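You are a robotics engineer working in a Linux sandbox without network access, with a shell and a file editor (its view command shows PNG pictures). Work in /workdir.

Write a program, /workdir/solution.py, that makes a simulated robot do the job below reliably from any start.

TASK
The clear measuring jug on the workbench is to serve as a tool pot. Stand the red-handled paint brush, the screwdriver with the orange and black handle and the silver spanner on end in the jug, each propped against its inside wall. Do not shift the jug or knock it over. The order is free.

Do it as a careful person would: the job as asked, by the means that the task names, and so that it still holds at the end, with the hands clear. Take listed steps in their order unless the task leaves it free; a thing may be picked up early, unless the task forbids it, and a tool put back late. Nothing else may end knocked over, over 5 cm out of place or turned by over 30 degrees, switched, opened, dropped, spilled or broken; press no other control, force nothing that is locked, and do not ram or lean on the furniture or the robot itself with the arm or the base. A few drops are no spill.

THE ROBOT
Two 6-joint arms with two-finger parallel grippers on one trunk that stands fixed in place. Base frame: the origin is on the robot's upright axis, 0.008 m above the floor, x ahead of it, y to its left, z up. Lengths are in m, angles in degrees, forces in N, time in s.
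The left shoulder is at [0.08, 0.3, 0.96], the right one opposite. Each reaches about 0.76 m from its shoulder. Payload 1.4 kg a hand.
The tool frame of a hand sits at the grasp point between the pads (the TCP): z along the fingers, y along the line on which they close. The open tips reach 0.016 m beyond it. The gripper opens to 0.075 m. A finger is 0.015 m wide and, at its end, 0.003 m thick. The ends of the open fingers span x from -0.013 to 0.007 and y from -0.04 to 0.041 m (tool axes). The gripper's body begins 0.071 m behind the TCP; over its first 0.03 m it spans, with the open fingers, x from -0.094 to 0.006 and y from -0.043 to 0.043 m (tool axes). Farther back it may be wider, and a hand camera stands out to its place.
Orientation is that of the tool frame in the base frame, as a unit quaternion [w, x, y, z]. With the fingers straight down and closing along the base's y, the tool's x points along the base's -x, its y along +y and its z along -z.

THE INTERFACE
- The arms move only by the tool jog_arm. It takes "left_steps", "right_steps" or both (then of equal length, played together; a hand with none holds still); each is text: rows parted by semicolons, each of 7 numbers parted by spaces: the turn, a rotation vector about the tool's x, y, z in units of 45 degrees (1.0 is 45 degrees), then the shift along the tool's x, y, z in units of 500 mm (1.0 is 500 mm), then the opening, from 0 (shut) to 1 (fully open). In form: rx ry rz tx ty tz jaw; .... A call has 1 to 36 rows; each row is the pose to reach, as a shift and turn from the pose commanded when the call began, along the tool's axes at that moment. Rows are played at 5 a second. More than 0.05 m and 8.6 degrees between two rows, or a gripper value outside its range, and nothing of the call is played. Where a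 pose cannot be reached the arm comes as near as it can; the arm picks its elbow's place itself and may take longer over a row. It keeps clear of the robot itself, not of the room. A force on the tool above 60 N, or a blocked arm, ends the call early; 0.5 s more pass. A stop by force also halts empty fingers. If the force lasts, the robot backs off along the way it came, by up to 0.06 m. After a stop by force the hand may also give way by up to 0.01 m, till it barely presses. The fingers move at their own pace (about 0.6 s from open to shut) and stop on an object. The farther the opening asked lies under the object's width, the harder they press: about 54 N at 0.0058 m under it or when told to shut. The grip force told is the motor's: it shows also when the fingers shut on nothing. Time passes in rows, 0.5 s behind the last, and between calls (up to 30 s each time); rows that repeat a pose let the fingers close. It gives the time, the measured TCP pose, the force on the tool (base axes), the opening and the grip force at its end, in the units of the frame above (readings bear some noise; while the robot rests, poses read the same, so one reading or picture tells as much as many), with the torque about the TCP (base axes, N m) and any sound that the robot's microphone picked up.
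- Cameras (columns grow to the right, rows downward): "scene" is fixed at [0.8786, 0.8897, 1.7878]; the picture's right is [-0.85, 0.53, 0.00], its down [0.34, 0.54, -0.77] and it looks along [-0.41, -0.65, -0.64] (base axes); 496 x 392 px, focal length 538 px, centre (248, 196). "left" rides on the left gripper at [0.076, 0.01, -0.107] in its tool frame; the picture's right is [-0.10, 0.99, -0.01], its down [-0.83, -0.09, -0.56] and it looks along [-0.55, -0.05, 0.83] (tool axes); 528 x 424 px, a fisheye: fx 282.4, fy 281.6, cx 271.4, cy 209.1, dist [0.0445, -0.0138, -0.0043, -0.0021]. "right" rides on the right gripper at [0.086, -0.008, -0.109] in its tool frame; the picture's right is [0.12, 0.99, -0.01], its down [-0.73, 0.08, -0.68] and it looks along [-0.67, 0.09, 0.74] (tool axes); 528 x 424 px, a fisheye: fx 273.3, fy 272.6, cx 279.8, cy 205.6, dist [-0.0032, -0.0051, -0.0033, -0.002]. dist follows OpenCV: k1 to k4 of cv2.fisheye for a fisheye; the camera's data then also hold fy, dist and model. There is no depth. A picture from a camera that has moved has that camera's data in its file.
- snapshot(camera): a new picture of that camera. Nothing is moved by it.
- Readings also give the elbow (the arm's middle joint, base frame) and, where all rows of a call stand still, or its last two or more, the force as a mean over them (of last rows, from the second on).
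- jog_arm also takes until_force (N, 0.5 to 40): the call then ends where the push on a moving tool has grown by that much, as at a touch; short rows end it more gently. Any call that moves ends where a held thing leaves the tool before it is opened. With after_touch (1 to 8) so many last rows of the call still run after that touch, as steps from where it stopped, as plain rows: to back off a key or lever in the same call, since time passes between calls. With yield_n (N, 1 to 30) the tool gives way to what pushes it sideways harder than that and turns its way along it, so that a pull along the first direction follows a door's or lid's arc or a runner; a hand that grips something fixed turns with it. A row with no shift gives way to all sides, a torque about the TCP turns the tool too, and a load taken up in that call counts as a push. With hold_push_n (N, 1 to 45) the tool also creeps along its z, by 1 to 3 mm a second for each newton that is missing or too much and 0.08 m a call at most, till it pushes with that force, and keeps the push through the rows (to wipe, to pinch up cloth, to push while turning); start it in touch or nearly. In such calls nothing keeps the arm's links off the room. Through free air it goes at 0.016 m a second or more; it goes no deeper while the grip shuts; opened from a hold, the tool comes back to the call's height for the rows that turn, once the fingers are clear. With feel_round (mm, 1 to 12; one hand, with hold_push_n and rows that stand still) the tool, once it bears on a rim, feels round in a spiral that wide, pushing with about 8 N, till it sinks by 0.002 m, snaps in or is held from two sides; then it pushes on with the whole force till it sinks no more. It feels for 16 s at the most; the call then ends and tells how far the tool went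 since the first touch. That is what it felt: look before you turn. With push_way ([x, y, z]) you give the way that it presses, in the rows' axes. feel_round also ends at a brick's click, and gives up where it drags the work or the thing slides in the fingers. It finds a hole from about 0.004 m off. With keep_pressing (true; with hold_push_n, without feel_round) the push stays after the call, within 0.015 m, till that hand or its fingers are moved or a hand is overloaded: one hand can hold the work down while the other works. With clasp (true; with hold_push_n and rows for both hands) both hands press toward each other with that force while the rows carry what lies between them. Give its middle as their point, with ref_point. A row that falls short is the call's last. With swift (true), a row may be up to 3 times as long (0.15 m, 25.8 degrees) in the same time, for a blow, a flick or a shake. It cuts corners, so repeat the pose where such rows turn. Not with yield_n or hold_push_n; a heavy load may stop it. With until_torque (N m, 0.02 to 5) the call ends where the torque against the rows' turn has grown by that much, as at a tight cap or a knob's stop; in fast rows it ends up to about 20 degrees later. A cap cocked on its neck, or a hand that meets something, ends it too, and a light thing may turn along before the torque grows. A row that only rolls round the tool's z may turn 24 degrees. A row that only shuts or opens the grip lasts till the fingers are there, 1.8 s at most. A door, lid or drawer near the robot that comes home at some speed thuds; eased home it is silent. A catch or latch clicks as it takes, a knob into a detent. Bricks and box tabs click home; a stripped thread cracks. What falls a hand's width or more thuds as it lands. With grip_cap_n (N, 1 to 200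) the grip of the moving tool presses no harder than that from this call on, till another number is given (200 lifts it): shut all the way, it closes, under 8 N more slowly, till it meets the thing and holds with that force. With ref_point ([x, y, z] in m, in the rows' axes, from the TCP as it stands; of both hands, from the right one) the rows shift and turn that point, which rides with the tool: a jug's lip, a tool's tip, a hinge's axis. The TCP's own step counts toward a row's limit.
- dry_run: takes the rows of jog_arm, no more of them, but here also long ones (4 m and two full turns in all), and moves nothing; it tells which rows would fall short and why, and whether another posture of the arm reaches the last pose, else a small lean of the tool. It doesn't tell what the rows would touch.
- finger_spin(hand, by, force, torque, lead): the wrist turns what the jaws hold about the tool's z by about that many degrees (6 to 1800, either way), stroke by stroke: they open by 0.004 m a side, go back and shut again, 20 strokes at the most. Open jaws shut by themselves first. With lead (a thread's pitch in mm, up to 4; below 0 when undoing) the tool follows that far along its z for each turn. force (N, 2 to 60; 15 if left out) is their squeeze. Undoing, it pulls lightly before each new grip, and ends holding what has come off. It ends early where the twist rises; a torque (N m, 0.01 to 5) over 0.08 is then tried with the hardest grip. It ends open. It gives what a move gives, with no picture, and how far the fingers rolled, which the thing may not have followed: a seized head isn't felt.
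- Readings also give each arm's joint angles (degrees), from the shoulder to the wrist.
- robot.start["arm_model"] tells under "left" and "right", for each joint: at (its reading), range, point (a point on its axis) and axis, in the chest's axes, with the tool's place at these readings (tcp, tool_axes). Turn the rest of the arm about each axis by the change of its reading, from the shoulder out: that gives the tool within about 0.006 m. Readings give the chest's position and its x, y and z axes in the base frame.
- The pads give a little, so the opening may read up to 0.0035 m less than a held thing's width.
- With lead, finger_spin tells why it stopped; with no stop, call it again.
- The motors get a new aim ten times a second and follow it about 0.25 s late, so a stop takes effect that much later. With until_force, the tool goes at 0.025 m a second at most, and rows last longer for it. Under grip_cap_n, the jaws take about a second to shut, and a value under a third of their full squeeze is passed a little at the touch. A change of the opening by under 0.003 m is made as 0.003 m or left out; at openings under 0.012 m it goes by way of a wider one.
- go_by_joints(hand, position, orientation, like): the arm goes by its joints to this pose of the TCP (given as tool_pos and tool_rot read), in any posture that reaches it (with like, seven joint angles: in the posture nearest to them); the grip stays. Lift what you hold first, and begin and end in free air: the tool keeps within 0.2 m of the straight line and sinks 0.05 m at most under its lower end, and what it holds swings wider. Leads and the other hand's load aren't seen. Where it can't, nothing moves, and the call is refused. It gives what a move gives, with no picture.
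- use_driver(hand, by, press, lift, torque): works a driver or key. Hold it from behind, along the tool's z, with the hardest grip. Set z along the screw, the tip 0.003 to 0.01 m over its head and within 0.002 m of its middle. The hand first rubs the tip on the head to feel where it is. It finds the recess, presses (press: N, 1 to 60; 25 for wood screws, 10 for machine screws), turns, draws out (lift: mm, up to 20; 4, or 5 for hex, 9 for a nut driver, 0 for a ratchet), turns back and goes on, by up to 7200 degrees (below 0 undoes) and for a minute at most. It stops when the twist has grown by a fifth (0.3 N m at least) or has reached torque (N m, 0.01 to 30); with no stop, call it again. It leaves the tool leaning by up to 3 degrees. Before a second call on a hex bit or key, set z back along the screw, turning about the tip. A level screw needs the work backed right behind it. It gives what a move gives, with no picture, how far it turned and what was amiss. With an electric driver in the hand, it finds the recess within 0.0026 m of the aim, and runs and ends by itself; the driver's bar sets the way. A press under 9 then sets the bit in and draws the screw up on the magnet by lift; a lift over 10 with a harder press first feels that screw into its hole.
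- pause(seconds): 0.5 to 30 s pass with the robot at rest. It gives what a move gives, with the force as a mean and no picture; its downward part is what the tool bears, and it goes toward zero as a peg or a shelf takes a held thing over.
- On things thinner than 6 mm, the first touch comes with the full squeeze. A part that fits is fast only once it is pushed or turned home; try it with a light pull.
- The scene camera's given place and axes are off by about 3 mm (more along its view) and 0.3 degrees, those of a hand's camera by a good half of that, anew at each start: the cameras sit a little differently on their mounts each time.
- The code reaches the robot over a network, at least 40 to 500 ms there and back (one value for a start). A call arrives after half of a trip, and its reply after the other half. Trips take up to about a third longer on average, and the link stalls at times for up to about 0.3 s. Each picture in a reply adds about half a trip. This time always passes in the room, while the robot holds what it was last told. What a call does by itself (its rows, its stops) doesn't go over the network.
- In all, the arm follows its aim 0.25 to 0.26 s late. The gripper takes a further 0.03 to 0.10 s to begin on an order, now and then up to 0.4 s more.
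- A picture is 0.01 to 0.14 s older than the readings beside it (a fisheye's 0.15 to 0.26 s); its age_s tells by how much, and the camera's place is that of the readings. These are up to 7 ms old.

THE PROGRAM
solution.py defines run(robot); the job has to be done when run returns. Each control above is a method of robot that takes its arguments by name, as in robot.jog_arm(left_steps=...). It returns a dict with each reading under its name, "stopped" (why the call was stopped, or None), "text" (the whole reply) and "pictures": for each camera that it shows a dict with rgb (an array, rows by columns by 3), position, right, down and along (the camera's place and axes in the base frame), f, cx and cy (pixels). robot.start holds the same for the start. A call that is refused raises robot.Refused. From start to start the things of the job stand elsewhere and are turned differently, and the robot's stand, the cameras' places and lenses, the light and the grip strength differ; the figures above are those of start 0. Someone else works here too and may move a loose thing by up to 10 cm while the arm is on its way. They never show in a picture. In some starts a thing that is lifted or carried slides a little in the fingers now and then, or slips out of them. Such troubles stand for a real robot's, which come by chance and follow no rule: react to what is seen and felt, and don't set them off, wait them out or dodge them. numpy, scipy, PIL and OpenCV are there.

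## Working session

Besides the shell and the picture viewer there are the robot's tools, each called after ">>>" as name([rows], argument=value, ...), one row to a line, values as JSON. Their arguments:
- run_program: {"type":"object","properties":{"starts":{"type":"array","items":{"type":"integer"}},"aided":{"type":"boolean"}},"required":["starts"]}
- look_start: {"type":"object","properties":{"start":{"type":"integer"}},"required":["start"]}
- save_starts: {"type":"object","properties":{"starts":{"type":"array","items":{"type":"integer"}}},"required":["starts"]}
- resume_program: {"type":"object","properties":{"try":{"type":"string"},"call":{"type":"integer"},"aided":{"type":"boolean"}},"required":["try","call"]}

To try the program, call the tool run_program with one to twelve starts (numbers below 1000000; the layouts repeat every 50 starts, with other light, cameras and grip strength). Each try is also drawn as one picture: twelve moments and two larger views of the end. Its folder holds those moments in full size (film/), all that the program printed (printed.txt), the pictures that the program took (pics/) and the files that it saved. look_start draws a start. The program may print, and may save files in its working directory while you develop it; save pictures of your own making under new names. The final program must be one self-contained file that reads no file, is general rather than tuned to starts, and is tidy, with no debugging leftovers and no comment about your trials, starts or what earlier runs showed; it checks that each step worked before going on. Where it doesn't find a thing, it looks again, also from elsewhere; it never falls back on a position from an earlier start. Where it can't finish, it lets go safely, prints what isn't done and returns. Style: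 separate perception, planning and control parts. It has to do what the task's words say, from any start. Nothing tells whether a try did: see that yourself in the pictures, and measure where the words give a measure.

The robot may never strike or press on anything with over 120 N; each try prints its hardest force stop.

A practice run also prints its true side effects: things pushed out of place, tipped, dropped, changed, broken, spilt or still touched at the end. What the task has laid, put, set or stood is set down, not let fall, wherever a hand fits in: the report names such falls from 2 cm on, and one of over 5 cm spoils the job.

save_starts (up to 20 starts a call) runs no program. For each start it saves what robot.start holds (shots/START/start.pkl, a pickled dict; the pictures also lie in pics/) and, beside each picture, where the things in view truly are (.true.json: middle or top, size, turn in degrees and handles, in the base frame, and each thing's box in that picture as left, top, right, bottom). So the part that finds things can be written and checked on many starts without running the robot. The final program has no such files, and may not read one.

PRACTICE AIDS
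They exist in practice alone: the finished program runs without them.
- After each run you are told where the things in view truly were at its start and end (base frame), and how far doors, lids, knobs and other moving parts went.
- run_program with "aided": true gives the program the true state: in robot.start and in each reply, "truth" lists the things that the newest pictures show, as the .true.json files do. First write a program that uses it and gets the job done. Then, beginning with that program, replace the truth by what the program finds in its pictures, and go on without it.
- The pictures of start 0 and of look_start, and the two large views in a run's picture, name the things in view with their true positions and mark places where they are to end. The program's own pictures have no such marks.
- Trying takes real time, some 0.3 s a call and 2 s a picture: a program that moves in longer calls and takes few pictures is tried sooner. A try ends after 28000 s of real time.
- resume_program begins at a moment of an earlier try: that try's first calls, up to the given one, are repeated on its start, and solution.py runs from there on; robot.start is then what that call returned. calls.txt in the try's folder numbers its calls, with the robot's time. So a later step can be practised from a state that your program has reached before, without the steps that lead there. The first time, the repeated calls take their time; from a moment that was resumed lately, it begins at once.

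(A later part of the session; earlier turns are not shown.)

```bash
cd /workdir && ls && cat build.sh && wc -l parts/*.py && cat parts/80_job.py
```

```text
__pycache__
ba.py
ba2.py
build.sh
dev.py
devwrap.py
dump.py
ed.py
ends.py
explore1.py
explore2.py
explore3.py
explore4.py
meas.py
meas2.py
mont.py
notes.py
off.py
parts
parts_v1
parts_v2
parts_v3
parts_v4
pics
rect.py
runs
shots
show.py
solution.py
start0
t_F.py
t_after.py
t_aim.py
t_alpha.py
t_cal.py
t_clear.py
t_col.py
t_cross.py
t_dist.py
t_edge.py
t_edge2.py
t_elbow.py
t_fin.py
t_find.py
t_held.py
t_herr.py
t_ins.py
t_jug.py
t_jug2.py
t_jug3.py
t_lay.py
t_map.py
t_model.py
t_model2.py
t_model3.py
t_neg.py
t_pl.py
t_plan.py
t_pnp.py
t_prior.py
t_prof.py
t_rake.py
t_rk.py
t_sight.py
t_sp.py
t_spv.py
t_st.py
t_st2.py
t_stand.py
t_touch.py
t_touch2.py
t_tr.py
t_w.py
tl.py
#!/bin/bash
# build.sh [final | main.py]
cd /workdir
if [ "$1" = final ]; then cat parts/*.py | python -c "
import sys,re
sys.stdout.write(''.join(l for l in sys.stdin if not re.match(r'\s*(note|keep)\(',l)))" > solution.py
else cat parts/*.py $1 devwrap.py > solution.py; fi
python -m py_compile solution.py && wc -l solution.py
  165 parts/10_geometry.py
  151 parts/20_models.py
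  250 parts/30_view.py
  220 parts/40_find.py
   73 parts/50_jug.py
  313 parts/60_plan.py
  103 parts/70_control.py
  381 parts/80_job.py
 1656 total


# =============================================================================
# Control: the job
# =============================================================================

class Job:
    # Stances for looking round: inward swivel, reach, height over the shoulder, tilt, roll and extra inward turn.
    HOME = (0, 0.28, 0.10, 16, 0, 0)
    BENCH_STANCES = [(12, 0.40, 0.13, 28, -85, 0), (0, 0.46, 0.10, 30, 0, 0), (-8, 0.37, 0.11, 20, 80, 0),
                     (8, 0.50, 0.15, 42, 100, 0), (12, 0.42, 0.14, 55, 15, 35)]
    MIDDLE_STANCES = [(20, 0.52, 0.24, 100, 0, 25), (35, 0.50, 0.24, 95, 0, -25), (33, 0.48, 0.20, 62, 0, -33),
                      (40, 0.38, 0.14, 33, 0, -40), (25, 0.36, 0.12, 22, 0, 0)]
    # The least scores at which a fit to the pictures is believed.
    LYING_SCORE, CLOSE_SCORE, HELD_SCORE, STANDING_SCORE, CHANGE_SCORE, JUG_SCORE = 0.38, 0.28, 0.2, 0.25, 0.16, 0.3
    SHUT = 0.003
    TRIES = 6

    def __init__(self, robot):
        self.arms = [Arm(robot, side) for side in ("left", "right")]
        self.scene = None
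        self.planners, self.loads = {}, {}
        self.last_beds = {}  # where the tools lay that have left their places on the bench
        self.done = set()

    def other(self, arm):
        return self.arms[arm is self.arms[0]]

    def by_nearness(self, place):
        return sorted(self.arms, key=lambda arm: np.linalg.norm(place - self.planners[arm].pivot))

    # ---- moving about

    @staticmethod
    def stance(arm, swivel, reach, height, tilt, roll, inward):
        pivot, shoulder = arm.kinematics.points[:2]
        side = np.sign(pivot[1])
        place = [*pivot[:2], shoulder[2] + height] + reach * level(-side * swivel)
        return Pose(place, hand_axes(-side * (swivel + inward), tilt, side * roll))

    def travel(self, arm, goal):
        if np.all(arm.pose.gap(goal) < (0.015, 2.5)) and abs(arm.jaw - arm.opening) < 0.005:
            return
        other, load = self.other(arm), self.loads.get(arm)
        balls = self.planners[other].body(other.kinematics.inverse(other.pose), other.opening)
        room, route = self.planners[arm].plan_route(arm.pose, goal, max(arm.jaw, arm.opening), load, balls)
        if room < 0.002:
            raise Setback("there is no clear way for the arm")
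        arm.follow(route, arm.STEADY if load else arm.BRISK)

    def lift(self, arm):
        arm.follow([self.planners[arm].above(arm.pose, height) for height in (0.025, Planner.HOVER)], arm.GENTLE)

    def look_from(self, arm, pose):
        arm.jaw = self.SHUT
        self.travel(arm, pose)
        return arm.look()

    def step_aside(self, arm):
        """Take the arm to where it is out of the way and sees the jug."""
        arm.jaw = self.SHUT
        self.travel(arm, self.planners[arm].plan_watch())

    def watch(self, arm):
        self.step_aside(arm)
        return arm.look()

    # ---- finding things

    def survey(self):
        for arm in self.arms:
            arm.follow([arm.pose.shifted(max(arm.kinematics.points[1, 2] + 0.01 - arm.pose.p[2], 0.0) * UP)], arm.BRISK)
            arm.jaw = self.SHUT
            arm.swing(self.stance(arm, *self.HOME))
        views = []
        for change in (np.zeros(6), (3, -0.02, 0.02, 8, -15, -8)):
            for arm in self.arms:
                for stance in (*self.BENCH_STANCES, *self.MIDDLE_STANCES, self.HOME):
                    arm.swing(self.stance(arm, *np.add(stance, change)))
                    views.append(arm.look())
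            self.scene = self.read_scene(views)
            if self.scene:
                self.planners = {arm: Planner(arm.calibration, self.scene) for arm in self.arms}
                return
        raise Setback("the bench or the jug was not found")

    def read_scene(self, views):
        height = calibrate(views, [arm.calibration for arm in self.arms])
        if height is None:
            return None
        for arm in self.arms:
            own = [view for view in views if view.calibration is arm.calibration]
            wood = wood_colour(own, height)
            arm.wood += wood
            for view in own:
                view.colour -= wood
        keep("cal", height, [arm.calibration.values for arm in self.arms], [arm.wood for arm in self.arms])
        base, value = find_jug(views, height)
        keep("jug", base)
        if value < self.JUG_SCORE:
            return None
        fits = {tool: find_lying(tool, views, height) for tool in TOOLS}
        lying = {tool: pose for tool, (pose, value) in fits.items() if value > self.LYING_SCORE}

        def known(points):
            return np.min([np.linalg.norm(points - base, axis=-1) - 0.08]
                          + [tool.distance(pose, points) - tool.height - 0.012 for tool, pose in lying.items()], 0)

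        return Scene(Bench(views, height, known), Jug(base, find_handle(base, views)), lying)

    def spot(self, tool, views, expected=None):
        """Note where these views show the tool lying; false where they do not."""
        pose, value = find_lying(tool, views, self.scene.bench.height, expected)
        if value < self.LYING_SCORE:
            return False
        self.scene.standing.pop(tool, None)
        self.scene.lying[tool] = pose
        return True

    def inspect(self, tool, views, least=STANDING_SCORE):
        """Note how these views show the tool standing in the jug; false where they do not."""
        pose, value = find_standing(tool, self.scene.jug, views, self.scene.standing.get(tool))
        if value < least:
            return False
        self.scene.standing[tool] = pose
        self.done.add(tool)
        return True

    def look_over(self, place):
        """Two pictures of a part of the bench."""
        arm = self.by_nearness(place)[0]
        planner = self.planners[arm]
        inward = azimuth_of(planner.pivot - place)
        return [self.look_from(arm, planner.plan_view(spot, level(inward + 90.0), inward, 65.0, 0.33))
                for spot in place + [[-0.05], [0.05]] * level(inward)]

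    def search(self, tool):
        """Find a tool again: near its last place, else anywhere on the bench or in the jug."""
        bed = self.last_beds.pop(tool, None)
        if bed and self.spot(tool, self.look_over(bed.p), bed):
            return
        views = []
        for arm in self.arms:
            self.step_aside(self.other(arm))
            for swivel in (-25.0, 0.0, 25.0):
                place = self.planners[arm].pivot * [1.0, 1.0, 0.0] + self.scene.bench.height * UP + 0.48 * level(swivel)
                with suppress(Setback):
                    views += self.look_over(place)
        if not (views and self.spot(tool, views)) and not self.inspect(tool, [self.watch(arm) for arm in self.arms]):
            raise Setback("it was not found")

    def check_jug(self, view):
        """Whether a view shows the jug in its place."""
        jug = self.scene.jug
        base, value = find_jug([view], self.scene.bench.height, jug.base)
        note("jug moved", (1000 * (base - jug.base)).round(1), round(value, 2))
        return value > self.JUG_SCORE and np.linalg.norm(base - jug.base) < 0.014

    def follow_jug(self, arm):
        """See that the jug is in its place, or find it anew from several sides. Gives the arm's last view of it."""
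        view = self.watch(arm)
        if self.check_jug(view):
            return view
        planner, old = self.planners[arm], self.scene.jug.base
        views = [view] + [self.look_from(arm, planner.plan_watch(azimuth, 45.0)) for azimuth in (115.0, 150.0)]
        base, value = find_jug(views, self.scene.bench.height, old)
        if value < self.JUG_SCORE:
            raise Setback("the jug was not found")
        self.scene.jug = Jug(base, find_handle(base, views))
        self.scene.standing = {tool: pose.shifted(base - old) for tool, pose in self.scene.standing.items()}
        return self.watch(arm)

    # ---- on the bench

    def choose(self, tool):
        """The arm and the plan for the next step with a lying tool."""
        best, choice = np.inf, None
        for method, detour, leeway in ((Planner.plan_take, 0.0, 1.0), (Planner.plan_shift, 0.35, 1.0),
                                       (Planner.plan_rake, 0.8, 2.0)):
            for arm in self.by_nearness(self.scene.lying[tool].p):
                if best > detour + 0.05:
                    cost, plan = method(self.planners[arm], tool)
                    note("plan", arm.side, type(plan).__name__, round(cost, 2))
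                    if cost < leeway * Planner.WORKABLE and cost + detour < best:
                        best, choice = cost + detour, (arm, plan)
        if not choice:
            raise Setback("no hand can get at it")
        return choice

    def sight(self, arm, tool, least):
        """Refine a lying tool's pose in the picture of the hand over it; false where it has left that place."""
        known = self.scene.lying[tool]
        pose, value = sharpen(tool, known, [arm.look()], 0.008, 0.005)
        note("sight", tool.name, round(value, 2), (1000 * known.local(pose.p)[:2]).round(1), pose.gap(known)[1].round(1))
        keep("fit", tool.name, pose.p, pose.R, value, [arm.call])
        if value > least:
            self.scene.lying[tool] = pose
        return value > least

    def approach(self, arm, tool, plan):
        """Bring the open fingers down to the tool, looking at it on the way; false where it has moved."""
        planner, lying = self.planners[arm], self.scene.lying
        arm.jaw = plan.opening
        self.travel(arm, planner.above(lying[tool] @ plan.grip, Planner.HOVER))
        if not self.sight(arm, tool, self.LYING_SCORE):
            return False
        arm.follow([planner.above(lying[tool] @ plan.grip, 2.0 * tool.height + 0.012)], arm.GENTLE)
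        if not isinstance(plan, Rake) and not self.sight(arm, tool, self.CLOSE_SCORE):
            return False
        self.lower(arm, lying[tool] @ plan.grip)
        return isinstance(plan, Rake) or self.sight(arm, tool, self.CLOSE_SCORE)

    def lower(self, arm, goal):
        heights = np.linspace(arm.pose.p[2] - goal.p[2], 0.012, 3)[1:]
        arm.follow([self.planners[arm].above(goal, height) for height in heights], arm.GENTLE)
        arm.touch_down(goal, -0.003 if arm in self.loads else 0.008)
        if arm.pose.p[2] < goal.p[2] - 0.005 and self.scene.bench.inside(goal.p) < 0.05:
            arm.settle(goal.shifted(0.004 * UP))  # the lower finger has gone down past the bench's edge

    def leave(self, arm, tool):
        """Raise the hand from a tool that is no longer where it was last seen."""
        self.last_beds[tool] = self.scene.lying.pop(tool)
        if arm.pose.p[2] < self.scene.bench.height + Planner.HOVER:
            self.lift(arm)

    def check_grip(self, arm):
        if not self.loads[arm].fits(arm.opening):
            raise Setback("it does not sit between the fingers")

    def pick_up(self, arm, tool, plan):
        arm.set_jaw(0.0)
        along = self.scene.lying[tool].local(arm.pose.p)[0] - plan.grip.p[0]
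        load = Load(tool, plan.grip.shifted([along, 0.0, 0.0]).inverse())
        if not load.fits(arm.opening):
            arm.set_jaw(plan.opening)
            raise Setback("the fingers missed it")
        self.loads[arm] = load
        self.leave(arm, tool)
        self.check_grip(arm)

    def lay_down(self, arm, plan):
        (tool, seat), goal = self.loads[arm], plan.goal @ plan.grip
        droop = max(plan.goal.p[2] - tool.foot_at(goal @ seat)[2], 0.0)
        self.travel(arm, self.planners[arm].above(goal, Planner.HOVER + droop))
        self.lower(arm, goal)
        del self.loads[arm]
        self.scene.lying[tool] = plan.goal
        arm.set_jaw(plan.opening)
        self.lift(arm)

    def rake(self, arm, tool, plan):
        end = arm.pose.shifted(plan.pull + 0.001 * UP)
        arm.follow([end, end.shifted(-0.012 * unit(plan.pull))], arm.GENTLE)
        self.scene.lying[tool] = self.scene.lying[tool].shifted(plan.pull)
        self.leave(arm, tool)

    def fetch(self, tool):
        """Get the tool into a hand by its head, first bringing it to where that can be done. Gives the arm."""
        for _ in range(8):
            if tool not in self.scene.lying:
                self.search(tool)
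                if tool in self.done:
                    return None
            self.follow_jug(self.by_nearness(self.scene.lying[tool].p)[1])
            arm, plan = self.choose(tool)
            self.step_aside(self.other(arm))
            if not self.approach(arm, tool, plan):
                self.leave(arm, tool)
            elif isinstance(plan, Rake):
                self.rake(arm, tool, plan)
            else:
                self.pick_up(arm, tool, plan)
                if isinstance(plan, Take):
                    return arm
                self.lay_down(arm, plan)
        raise Setback("it could not be taken up")

    # ---- at the jug

    def measure_load(self, arm, backdrop):
        """See how the tool sits in the hand. Gives how far that moves its foot, or None where it does not show."""
        self.check_grip(arm)
        (tool, seat), side_view = self.loads[arm], self.other(arm).look()
        if not self.check_jug(side_view):
            raise Setback("the jug is not in its place")
        found, value = find_held(tool, seat, arm.look(), side_view.keep_changes(backdrop))
        if value < self.HELD_SCORE:
            return None
        self.loads[arm] = Load(tool, found)
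        return np.linalg.norm(tool.foot_at(found) - tool.foot_at(seat))

    def line_up(self, arm, backdrop):
        """Bring the tool's foot over the jug's mouth. Gives the tool's way in."""
        for _ in range(4):
            cost, path = self.planners[arm].plan_stand(self.loads[arm])
            if cost > Planner.WORKABLE:
                raise Setback("there is no way into the jug as it is held")
            self.travel(arm, path[0] @ self.loads[arm].seat.inverse())
            change = self.measure_load(arm, backdrop)
            if change is None:
                raise Setback("it does not show in the hand")
            if change < 0.012:
                break
        return path

    def insert(self, arm, path, backdrop):
        """Lower the tool in stages and lean it over; after a setback, draw it out the way it came."""
        try:
            for stage in (path[:2], path[2:5], path[5:8]):
                hands = stage @ self.loads[arm].seat.inverse()
                arm.follow(hands, arm.GENTLE)
                arm.settle(hands[-1], 0.003)
                self.measure_load(arm, backdrop)
            hands = path[8:] @ self.loads[arm].seat.inverse()
            arm.follow(hands.shifted(0.018 * UP), arm.GENTLE)
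            arm.touch_down(hands[-1], -0.005)
        except Setback:
            hands = path[-2::-1] @ self.loads[arm].seat.inverse()
            arm.follow([hand for hand in hands[:-1] if hand.p[2] > arm.pose.p[2]] + [hands[-1]], arm.GENTLE)
            raise

    def stand(self, arm):
        backdrop = self.follow_jug(self.other(arm))
        self.insert(arm, self.line_up(arm, backdrop), backdrop)
        tool, seat = self.loads.pop(arm)
        self.scene.standing[tool] = arm.pose @ seat
        keep("release", tool.name, (arm.pose @ seat).p, (arm.pose @ seat).R)
        for play in (0.007, 0.013):  # barely open at first, so that the fingers guide the tool to the wall
            arm.set_jaw(arm.opening + play)
        arm.follow(Planner.withdrawal(arm.pose)[1:], arm.GENTLE)
        views = [self.watch(arm), self.other(arm).look()]
        for each in self.scene.standing:
            self.inspect(each, views)
        if tool not in self.done and not self.inspect(tool, [views[1].keep_changes(backdrop)], self.CHANGE_SCORE):
            raise Setback("it does not show in the jug")

    # ---- the whole job

    def recover(self, arm):
        """After a setback, get the hand empty and into free air."""
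        for _ in range(3):
            if arm in self.loads and arm.opening < self.SHUT:
                del self.loads[arm]
            with suppress(Setback):
                if arm.pose.p[2] < self.scene.bench.height + 0.05:
                    self.lift(arm)
                if arm in self.loads:
                    self.lay_down(arm, self.planners[arm].plan_rest(self.loads[arm]))
                return
        with suppress(Setback):
            lowest = arm.pose.shifted((self.scene.bench.height + 0.02 - arm.pose.p[2]) * UP)
            arm.follow([lowest], arm.GENTLE, until_force=12.0)
        arm.set_jaw(arm.opening + 0.02)
        raise Setback(f"the {arm.side} arm has no clear way")

    def run(self):
        self.survey()
        tries = dict.fromkeys(TOOLS, 0)
        while waiting := [tool for tool in TOOLS if tool not in self.done and tries[tool] < self.TRIES]:
            tool = min(waiting, key=lambda tool: tries[tool] // 3)
            tries[tool] += 1
            try:
                if arm := self.fetch(tool):
                    self.stand(arm)
            except Setback as setback:
                print(f"{tool.name}: {setback}")
                note("SETBACK", tool.name, setback)
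                for arm in self.arms:
                    self.recover(arm)
        for arm in self.arms:
            self.step_aside(arm)


def run(robot):
    job = Job(robot)
    try:
        job.run()
    except Setback as setback:
        print(f"Stopped: {setback}")
    missing = [tool.name for tool in TOOLS if tool not in job.done]
    print(f"Not standing in the jug: {', '.join(missing)}" if missing else "All three tools stand in the jug")
```

```bash
cd /workdir && cat parts/40_find.py
```

```text
# =============================================================================
# Perception: the bench and the tools
# =============================================================================

def hues_of(colour):
    """How red, orange, dark and steel-grey colours are that are given relative to the bench's wood."""
    bright, red, yellow = np.moveaxis(colour, -1, 0)
    warmth = red + yellow
    return np.stack([ramp(red - 0.5 * yellow, 0.15, 0.55),
                     ramp(warmth, 0.08, 0.40) * ramp(red, 0.05, 0.22) * ramp(red - yellow, 0.75, 0.50),
                     ramp(bright, -0.15, -0.80) * ramp(warmth, 0.10, -0.10),
                     ramp(warmth, 0.05, -0.35)], -1)


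def tool_evidence(tool, poses, view):
    """For a batch of poses: how well each station stands out in its own colour, and whether it is in view."""
    spine = poses.apply(vector(tool.stations, 0.0, 0.0))
    across = unit(np.cross(poses.R[:, :, 0], poses.p - view.pose.p))
    share = np.einsum("ni,nij->nj", across, poses.R)
    half = np.hypot(share[:, 1:2] * tool.width, share[:, 2:] * tool.thickness)
    offsets = np.maximum(half[..., None] + [-0.0045, -0.002, 0.002, 0.005], 0.0)[:, :, None] * [[-1.0], [1.0]]
    values, seen = view.sample(view.hues, spine[:, :, None, None] + offsets[..., None] * across[:, None, None, None])
    values = np.take_along_axis(values, tool.hues[None, :, None, None, None], -1)[..., 0]
    contrast = values[..., :2].mean((2, 3)) - values[..., 2:].mean(3).max(2)
    return np.where(tool.solid, contrast, -np.maximum(contrast, 0.0)), seen.all((2, 3))


def likeness(tool, poses, views):
    """For a batch of poses: the tool's contrast, as a mean over its colours that needs all of them."""
    groups = (tool.hues[:, None] == np.unique(tool.hues)).astype(float)
    total = count = 0.0
    for view in views:
        contrast, seen = tool_evidence(tool, poses, view)
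        total, count = total + (contrast * seen) @ groups, count + seen @ groups
    merit, weight = np.arcsinh(5.0 * total / np.maximum(count, 1.0)), count / groups.sum(0)
    return np.sinh(np.mean(merit * weight, 1) / np.maximum(weight.mean(1), 0.4)) / 5.0


def crispness(tool, poses, view):
    return view.crispness(tool.outline(poses, view.pose.p))


class BenchMap:
    """The bench top as seen from above, put together from several views."""

    CELL = 0.0025

    def __init__(self, views, height, low=(0.22, -0.66), high=(0.86, 0.66)):
        self.views, self.height, self.low = views, height, np.array(low)
        x, y = np.meshgrid(*(np.arange(a, b, self.CELL) for a, b in zip(low, high)), indexing="ij")
        self.points = np.dstack([x, y, np.full_like(x, height)])
        layers = []
        for view in views:
            colour, seen = view.sample(view.colour, self.points)
            seen &= unit(view.pose.p - self.points)[..., 2] > 0.4
            layers.append(np.where(seen[..., None], colour, np.inf))
        self.layers = np.array(layers)
        self.count = np.isfinite(self.layers[..., 0]).sum(0)
        self.colour = self.quantile(self.layers, 0.5)

    def quantile(self, layers, share):
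        rank = np.round(share * np.maximum(self.count - 1, 0)).astype(int)
        return np.nan_to_num(np.take_along_axis(np.sort(layers, 0), rank[None, ..., None], 0)[0], posinf=0.0)

    def guesses(self, tool):
        """Places and yaws at which the map looks most like the tool."""
        hues = cv2.GaussianBlur(hues_of(self.colour), (0, 0), 1.0)
        margin = int(0.15 / self.CELL)
        rows, cols = self.count.shape
        padded = np.pad(np.moveaxis(hues, -1, 0), ((0, 0), (margin, margin), (margin, margin)))

        def at(hue, offset):
            i, j = margin + np.round(offset[:2] / self.CELL).astype(int)
            return padded[hue, i:i + rows, j:j + cols]

        best, yaws = np.full((rows, cols), -np.inf), np.zeros((rows, cols))
        for yaw in np.arange(0.0, 360.0, 4.0):
            along, across, parts = level(yaw), level(yaw + 90.0), {}
            for k in np.flatnonzero(tool.solid)[1::3]:
                middle, side, hue = tool.stations[k] * along, (tool.width[k] + 0.007) * across, tool.hues[k]
                parts.setdefault(hue, []).append(
                    at(hue, middle) - np.maximum(at(hue, middle + side), at(hue, middle - side)))
            total = sum(np.arcsinh(5.0 * sum(part) / len(part)) for part in parts.values())
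            yaws[total > best] = yaw
            best = np.maximum(best, total)
        peaks = np.nonzero(best == ndimage.maximum_filter(best, 15))
        top = tuple(index[np.argsort(-best[peaks])[:4]] for index in peaks)
        return np.c_[self.points[top][:, :2], yaws[top]]


def find_lying(tool, views, bench, expected=None):
    """The pose in which a tool most likely lies on the bench, and how well its colours and edges fit there."""
    bounds = {} if expected is None else {"low": expected.p[:2] - 0.25, "high": expected.p[:2] + 0.25}
    guesses = [tool.lying(*guess, bench) for guess in BenchMap(views, bench + tool.height, **bounds).guesses(tool)]
    fits = []
    for guess in guesses + ([expected] if expected else []):
        shown = [tool_evidence(tool, guess[None], view)[1].mean() for view in views]
        sharp = [unit(view.pose.p - guess.p)[2] / np.linalg.norm(view.pose.p - guess.p) for view in views]
        best_views = [views[k] for k in np.argsort(-np.multiply(shown, sharp))[:3]]
        x = climb(lambda x: likeness(tool, nudged(guess, x), best_views), np.zeros(3), [0.004, 0.004, 2.0], 6, 40)[0]
        for flip in (0.0, 180.0) if len(set(tool.hues)) == 1 else (0.0,):
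            fits.append(sharpen(tool, nudged(guess, x + [0.0, 0.0, flip]), best_views, 0.024, 0.001))
    pose, value = max(fits, key=lambda fit: fit[1])
    note("find", tool.name, pose.p, azimuth_of(pose.R[:, 0]).round(1), np.round([b for a, b in fits], 2))
    keep("fit", tool.name, pose.p, pose.R, value, [v.call for v in views])
    return pose, value


def nudged(pose, x):
    """A lying tool's pose moved along it, across it and round the upright."""
    return pose @ Pose(vector(x[..., 0], x[..., 1], 0.0), turn(0, 0, x[..., 2]))


def sharpen(tool, rough, views, along, across):
    """Fit a lying tool's edges within about so far along and across a rough pose. Gives the pose and its score."""
    def score(x):
        return np.mean([crispness(tool, nudged(rough, x), view) for view in views], 0)

    starts = [[a, b, 0.0] for a in np.linspace(-along, along, 25) for b in np.linspace(-across, across, 9)]
    x, value = climb(score, starts, [0.002, 0.001, 0.8], 6, 40)
    return nudged(rough, x), value + 0.5 * likeness(tool, nudged(rough, x[None]), views)[0]


def find_held(tool, seat, own, other):
    """The tool's pose between the fingers, where it may have slid and swung, and how well its edges fit there.

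    own is a view from the hand that holds it, other one from the other hand, whose calibration may differ a little.
    """
    def seats(x):
        return Pose(x[..., :3] + PADS, turn(0.0, x[..., 3], x[..., 4])) @ seat.shifted(-PADS)

    def score(x):
        poses = own.hand @ seats(x)
        return (crispness(tool, poses, own)
                + 0.7 * crispness(tool, poses.shifted(x[:, 5:] @ other.pose.R[:, :2].T), other)
                - 0.01 * np.sum(np.hypot(x / [0.008, 0.002, 0.004, 12.0, 2.0, 0.003, 0.003], 0.5) - 0.5, 1))

    starts = [[slide, 0.0, depth, swing, 0.0, 0.0, 0.0] for slide in np.linspace(-0.024, 0.024, 17)
              for depth in (-0.004, 0.0, 0.004) for swing in range(-44, 45, 2)]
    spread = [0.002, 0.0007, 0.002, 2.0, 0.7, 0.003, 0.003]
    x, value = max((climb(score, start, spread, 10, 120) for start in (starts, np.zeros(7))), key=lambda fit: fit[1])
    note("held", tool.name, (x * [1000, 1000, 1000, 1, 1, 1000, 1000]).round(1), round(value, 2), crispness(tool, own.hand @ seats(x[None]), own))
    keep("fit", tool.name, (own.hand @ seats(x)).p, (own.hand @ seats(x)).R, value, [v.call for v in (own, other) if v])
    return seats(x), value


def find_standing(tool, jug, views, expected=None):
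    """The pose in which a tool most likely stands in the jug, and how well its colours and edges fit there."""
    def poses(x):
        foot = jug.floor + vector(x[..., 0], x[..., 1], x[..., 5])
        return tool.standing(foot, jug.mouth + vector(x[..., 2], x[..., 3], 0.0) - foot, x[..., 4])

    def score(x):
        beyond = np.maximum(np.hypot(x[:, [0, 2]], x[:, [1, 3]]) - [0.047, 0.058], 0.0)
        return (np.mean([crispness(tool, poses(x), view) for view in views], 0) + 0.5 * likeness(tool, poses(x), views)
                - 0.01 * np.sum((np.c_[beyond, x[:, 5]] / 0.005) ** 2, 1))

    feet = [(x, y) for x in np.linspace(-0.045, 0.045, 11) for y in np.linspace(-0.045, 0.045, 11)
            if np.hypot(x, y) < 0.048]
    starts = np.array([[*foot, *(0.055 - tool.height) * level(azimuth)[:2], azimuth, 0.0]
                       for azimuth in range(0, 360, 6) for foot in feet])
    sides = sorted(((side, score(side)) for side in np.split(starts, 12)), key=lambda side: -side[1].max())
    groups = [side[np.argsort(-values)[:8]] for side, values in sides[:4]]
    if expected is not None:
        foot = tool.foot_at(expected) - jug.floor
        gate = foot + (Jug.HEIGHT - Jug.FLOOR) * expected.R[:, 0] / expected.R[2, 0]
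        groups.append([*foot[:2], *gate[:2], azimuth_of(expected.R[:, 2]), 0.0])
    fits = [climb(score, group, [0.005, 0.005, 0.004, 0.004, 25.0, 0.003], 10, 90) for group in groups]
    x, value = max(fits, key=lambda fit: fit[1])
    note("standing", tool.name, x.round(3), np.round([b for a, b in fits], 2))
    keep("fit", tool.name, poses(x).p, poses(x).R, value, [v.call for v in views])
    return poses(x), value


def wood_colour(views, bench):
    """The commonest colour at the bench's height, as one camera shows it."""
    chart = BenchMap(views, bench)
    colours = chart.colour[chart.count >= 3]
    colours = colours[colours[:, 1:].sum(1) > np.quantile(colours[:, 1:].sum(1), 0.35)]
    mode = np.median(colours, 0)
    for _ in range(8):
        mode = np.median(colours[np.linalg.norm(colours[:, 1:] - mode[1:], axis=1) < 0.07], 0)
    return mode


class Bench:
    """The bench top's height, its outline and the clutter on it."""

    CLUTTER_HEIGHT = 0.045

    def __init__(self, views, height, known):
        """known gives the distance of points from the things that do not count as clutter."""
        chart = BenchMap(views, height)
        self.height, self.low = height, chart.low
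        wood = (chart.quantile(chart.layers[..., 1:].sum(-1, keepdims=True), 0.1)[..., 0] > -0.09) & (chart.count > 1)
        patches = ndimage.label(ndimage.binary_opening(wood, np.ones((9, 9))))[0]
        sizes = np.bincount(patches.ravel(), minlength=2)
        wide = (patches > 0) & (sizes[patches] > 0.25 * sizes[1:].max()) | (known(chart.points) < -0.014)
        top = np.zeros(wood.shape, np.uint8)
        cv2.fillConvexPoly(top, cv2.convexHull(np.argwhere(wide)[:, ::-1].astype(np.int32)), 1)
        self._inside = chart.CELL * (ndimage.distance_transform_edt(top) - ndimage.distance_transform_edt(1 - top))
        odd = np.abs(ndimage.gaussian_filter(chart.colour[..., 1:].sum(-1), 1.0) + 0.01) > 0.125
        clutter = odd & (self._inside > 0.03) & (known(chart.points) > 0.0)
        self._room = chart.CELL * (ndimage.distance_transform_edt(~clutter) - ndimage.distance_transform_edt(clutter))

    def _look_up(self, table, points):
        cells = np.clip((points[..., :2] - self.low) / BenchMap.CELL + 0.5, 0, np.array(table.shape) - 1).astype(int)
        return table[cells[..., 0], cells[..., 1]]

    def inside(self, points):
        """How far points lie within the top's outline."""
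        return self._look_up(self._inside, points)

    def room(self, points):
        """Distance from the clutter."""
        above = np.maximum(points[..., 2] - self.height - self.CLUTTER_HEIGHT, 0.0)
        beside = self._look_up(self._room, points)
        return np.where(above > 0.0, np.sqrt(np.maximum(beside, 0.0) ** 2 + above ** 2), beside)
```

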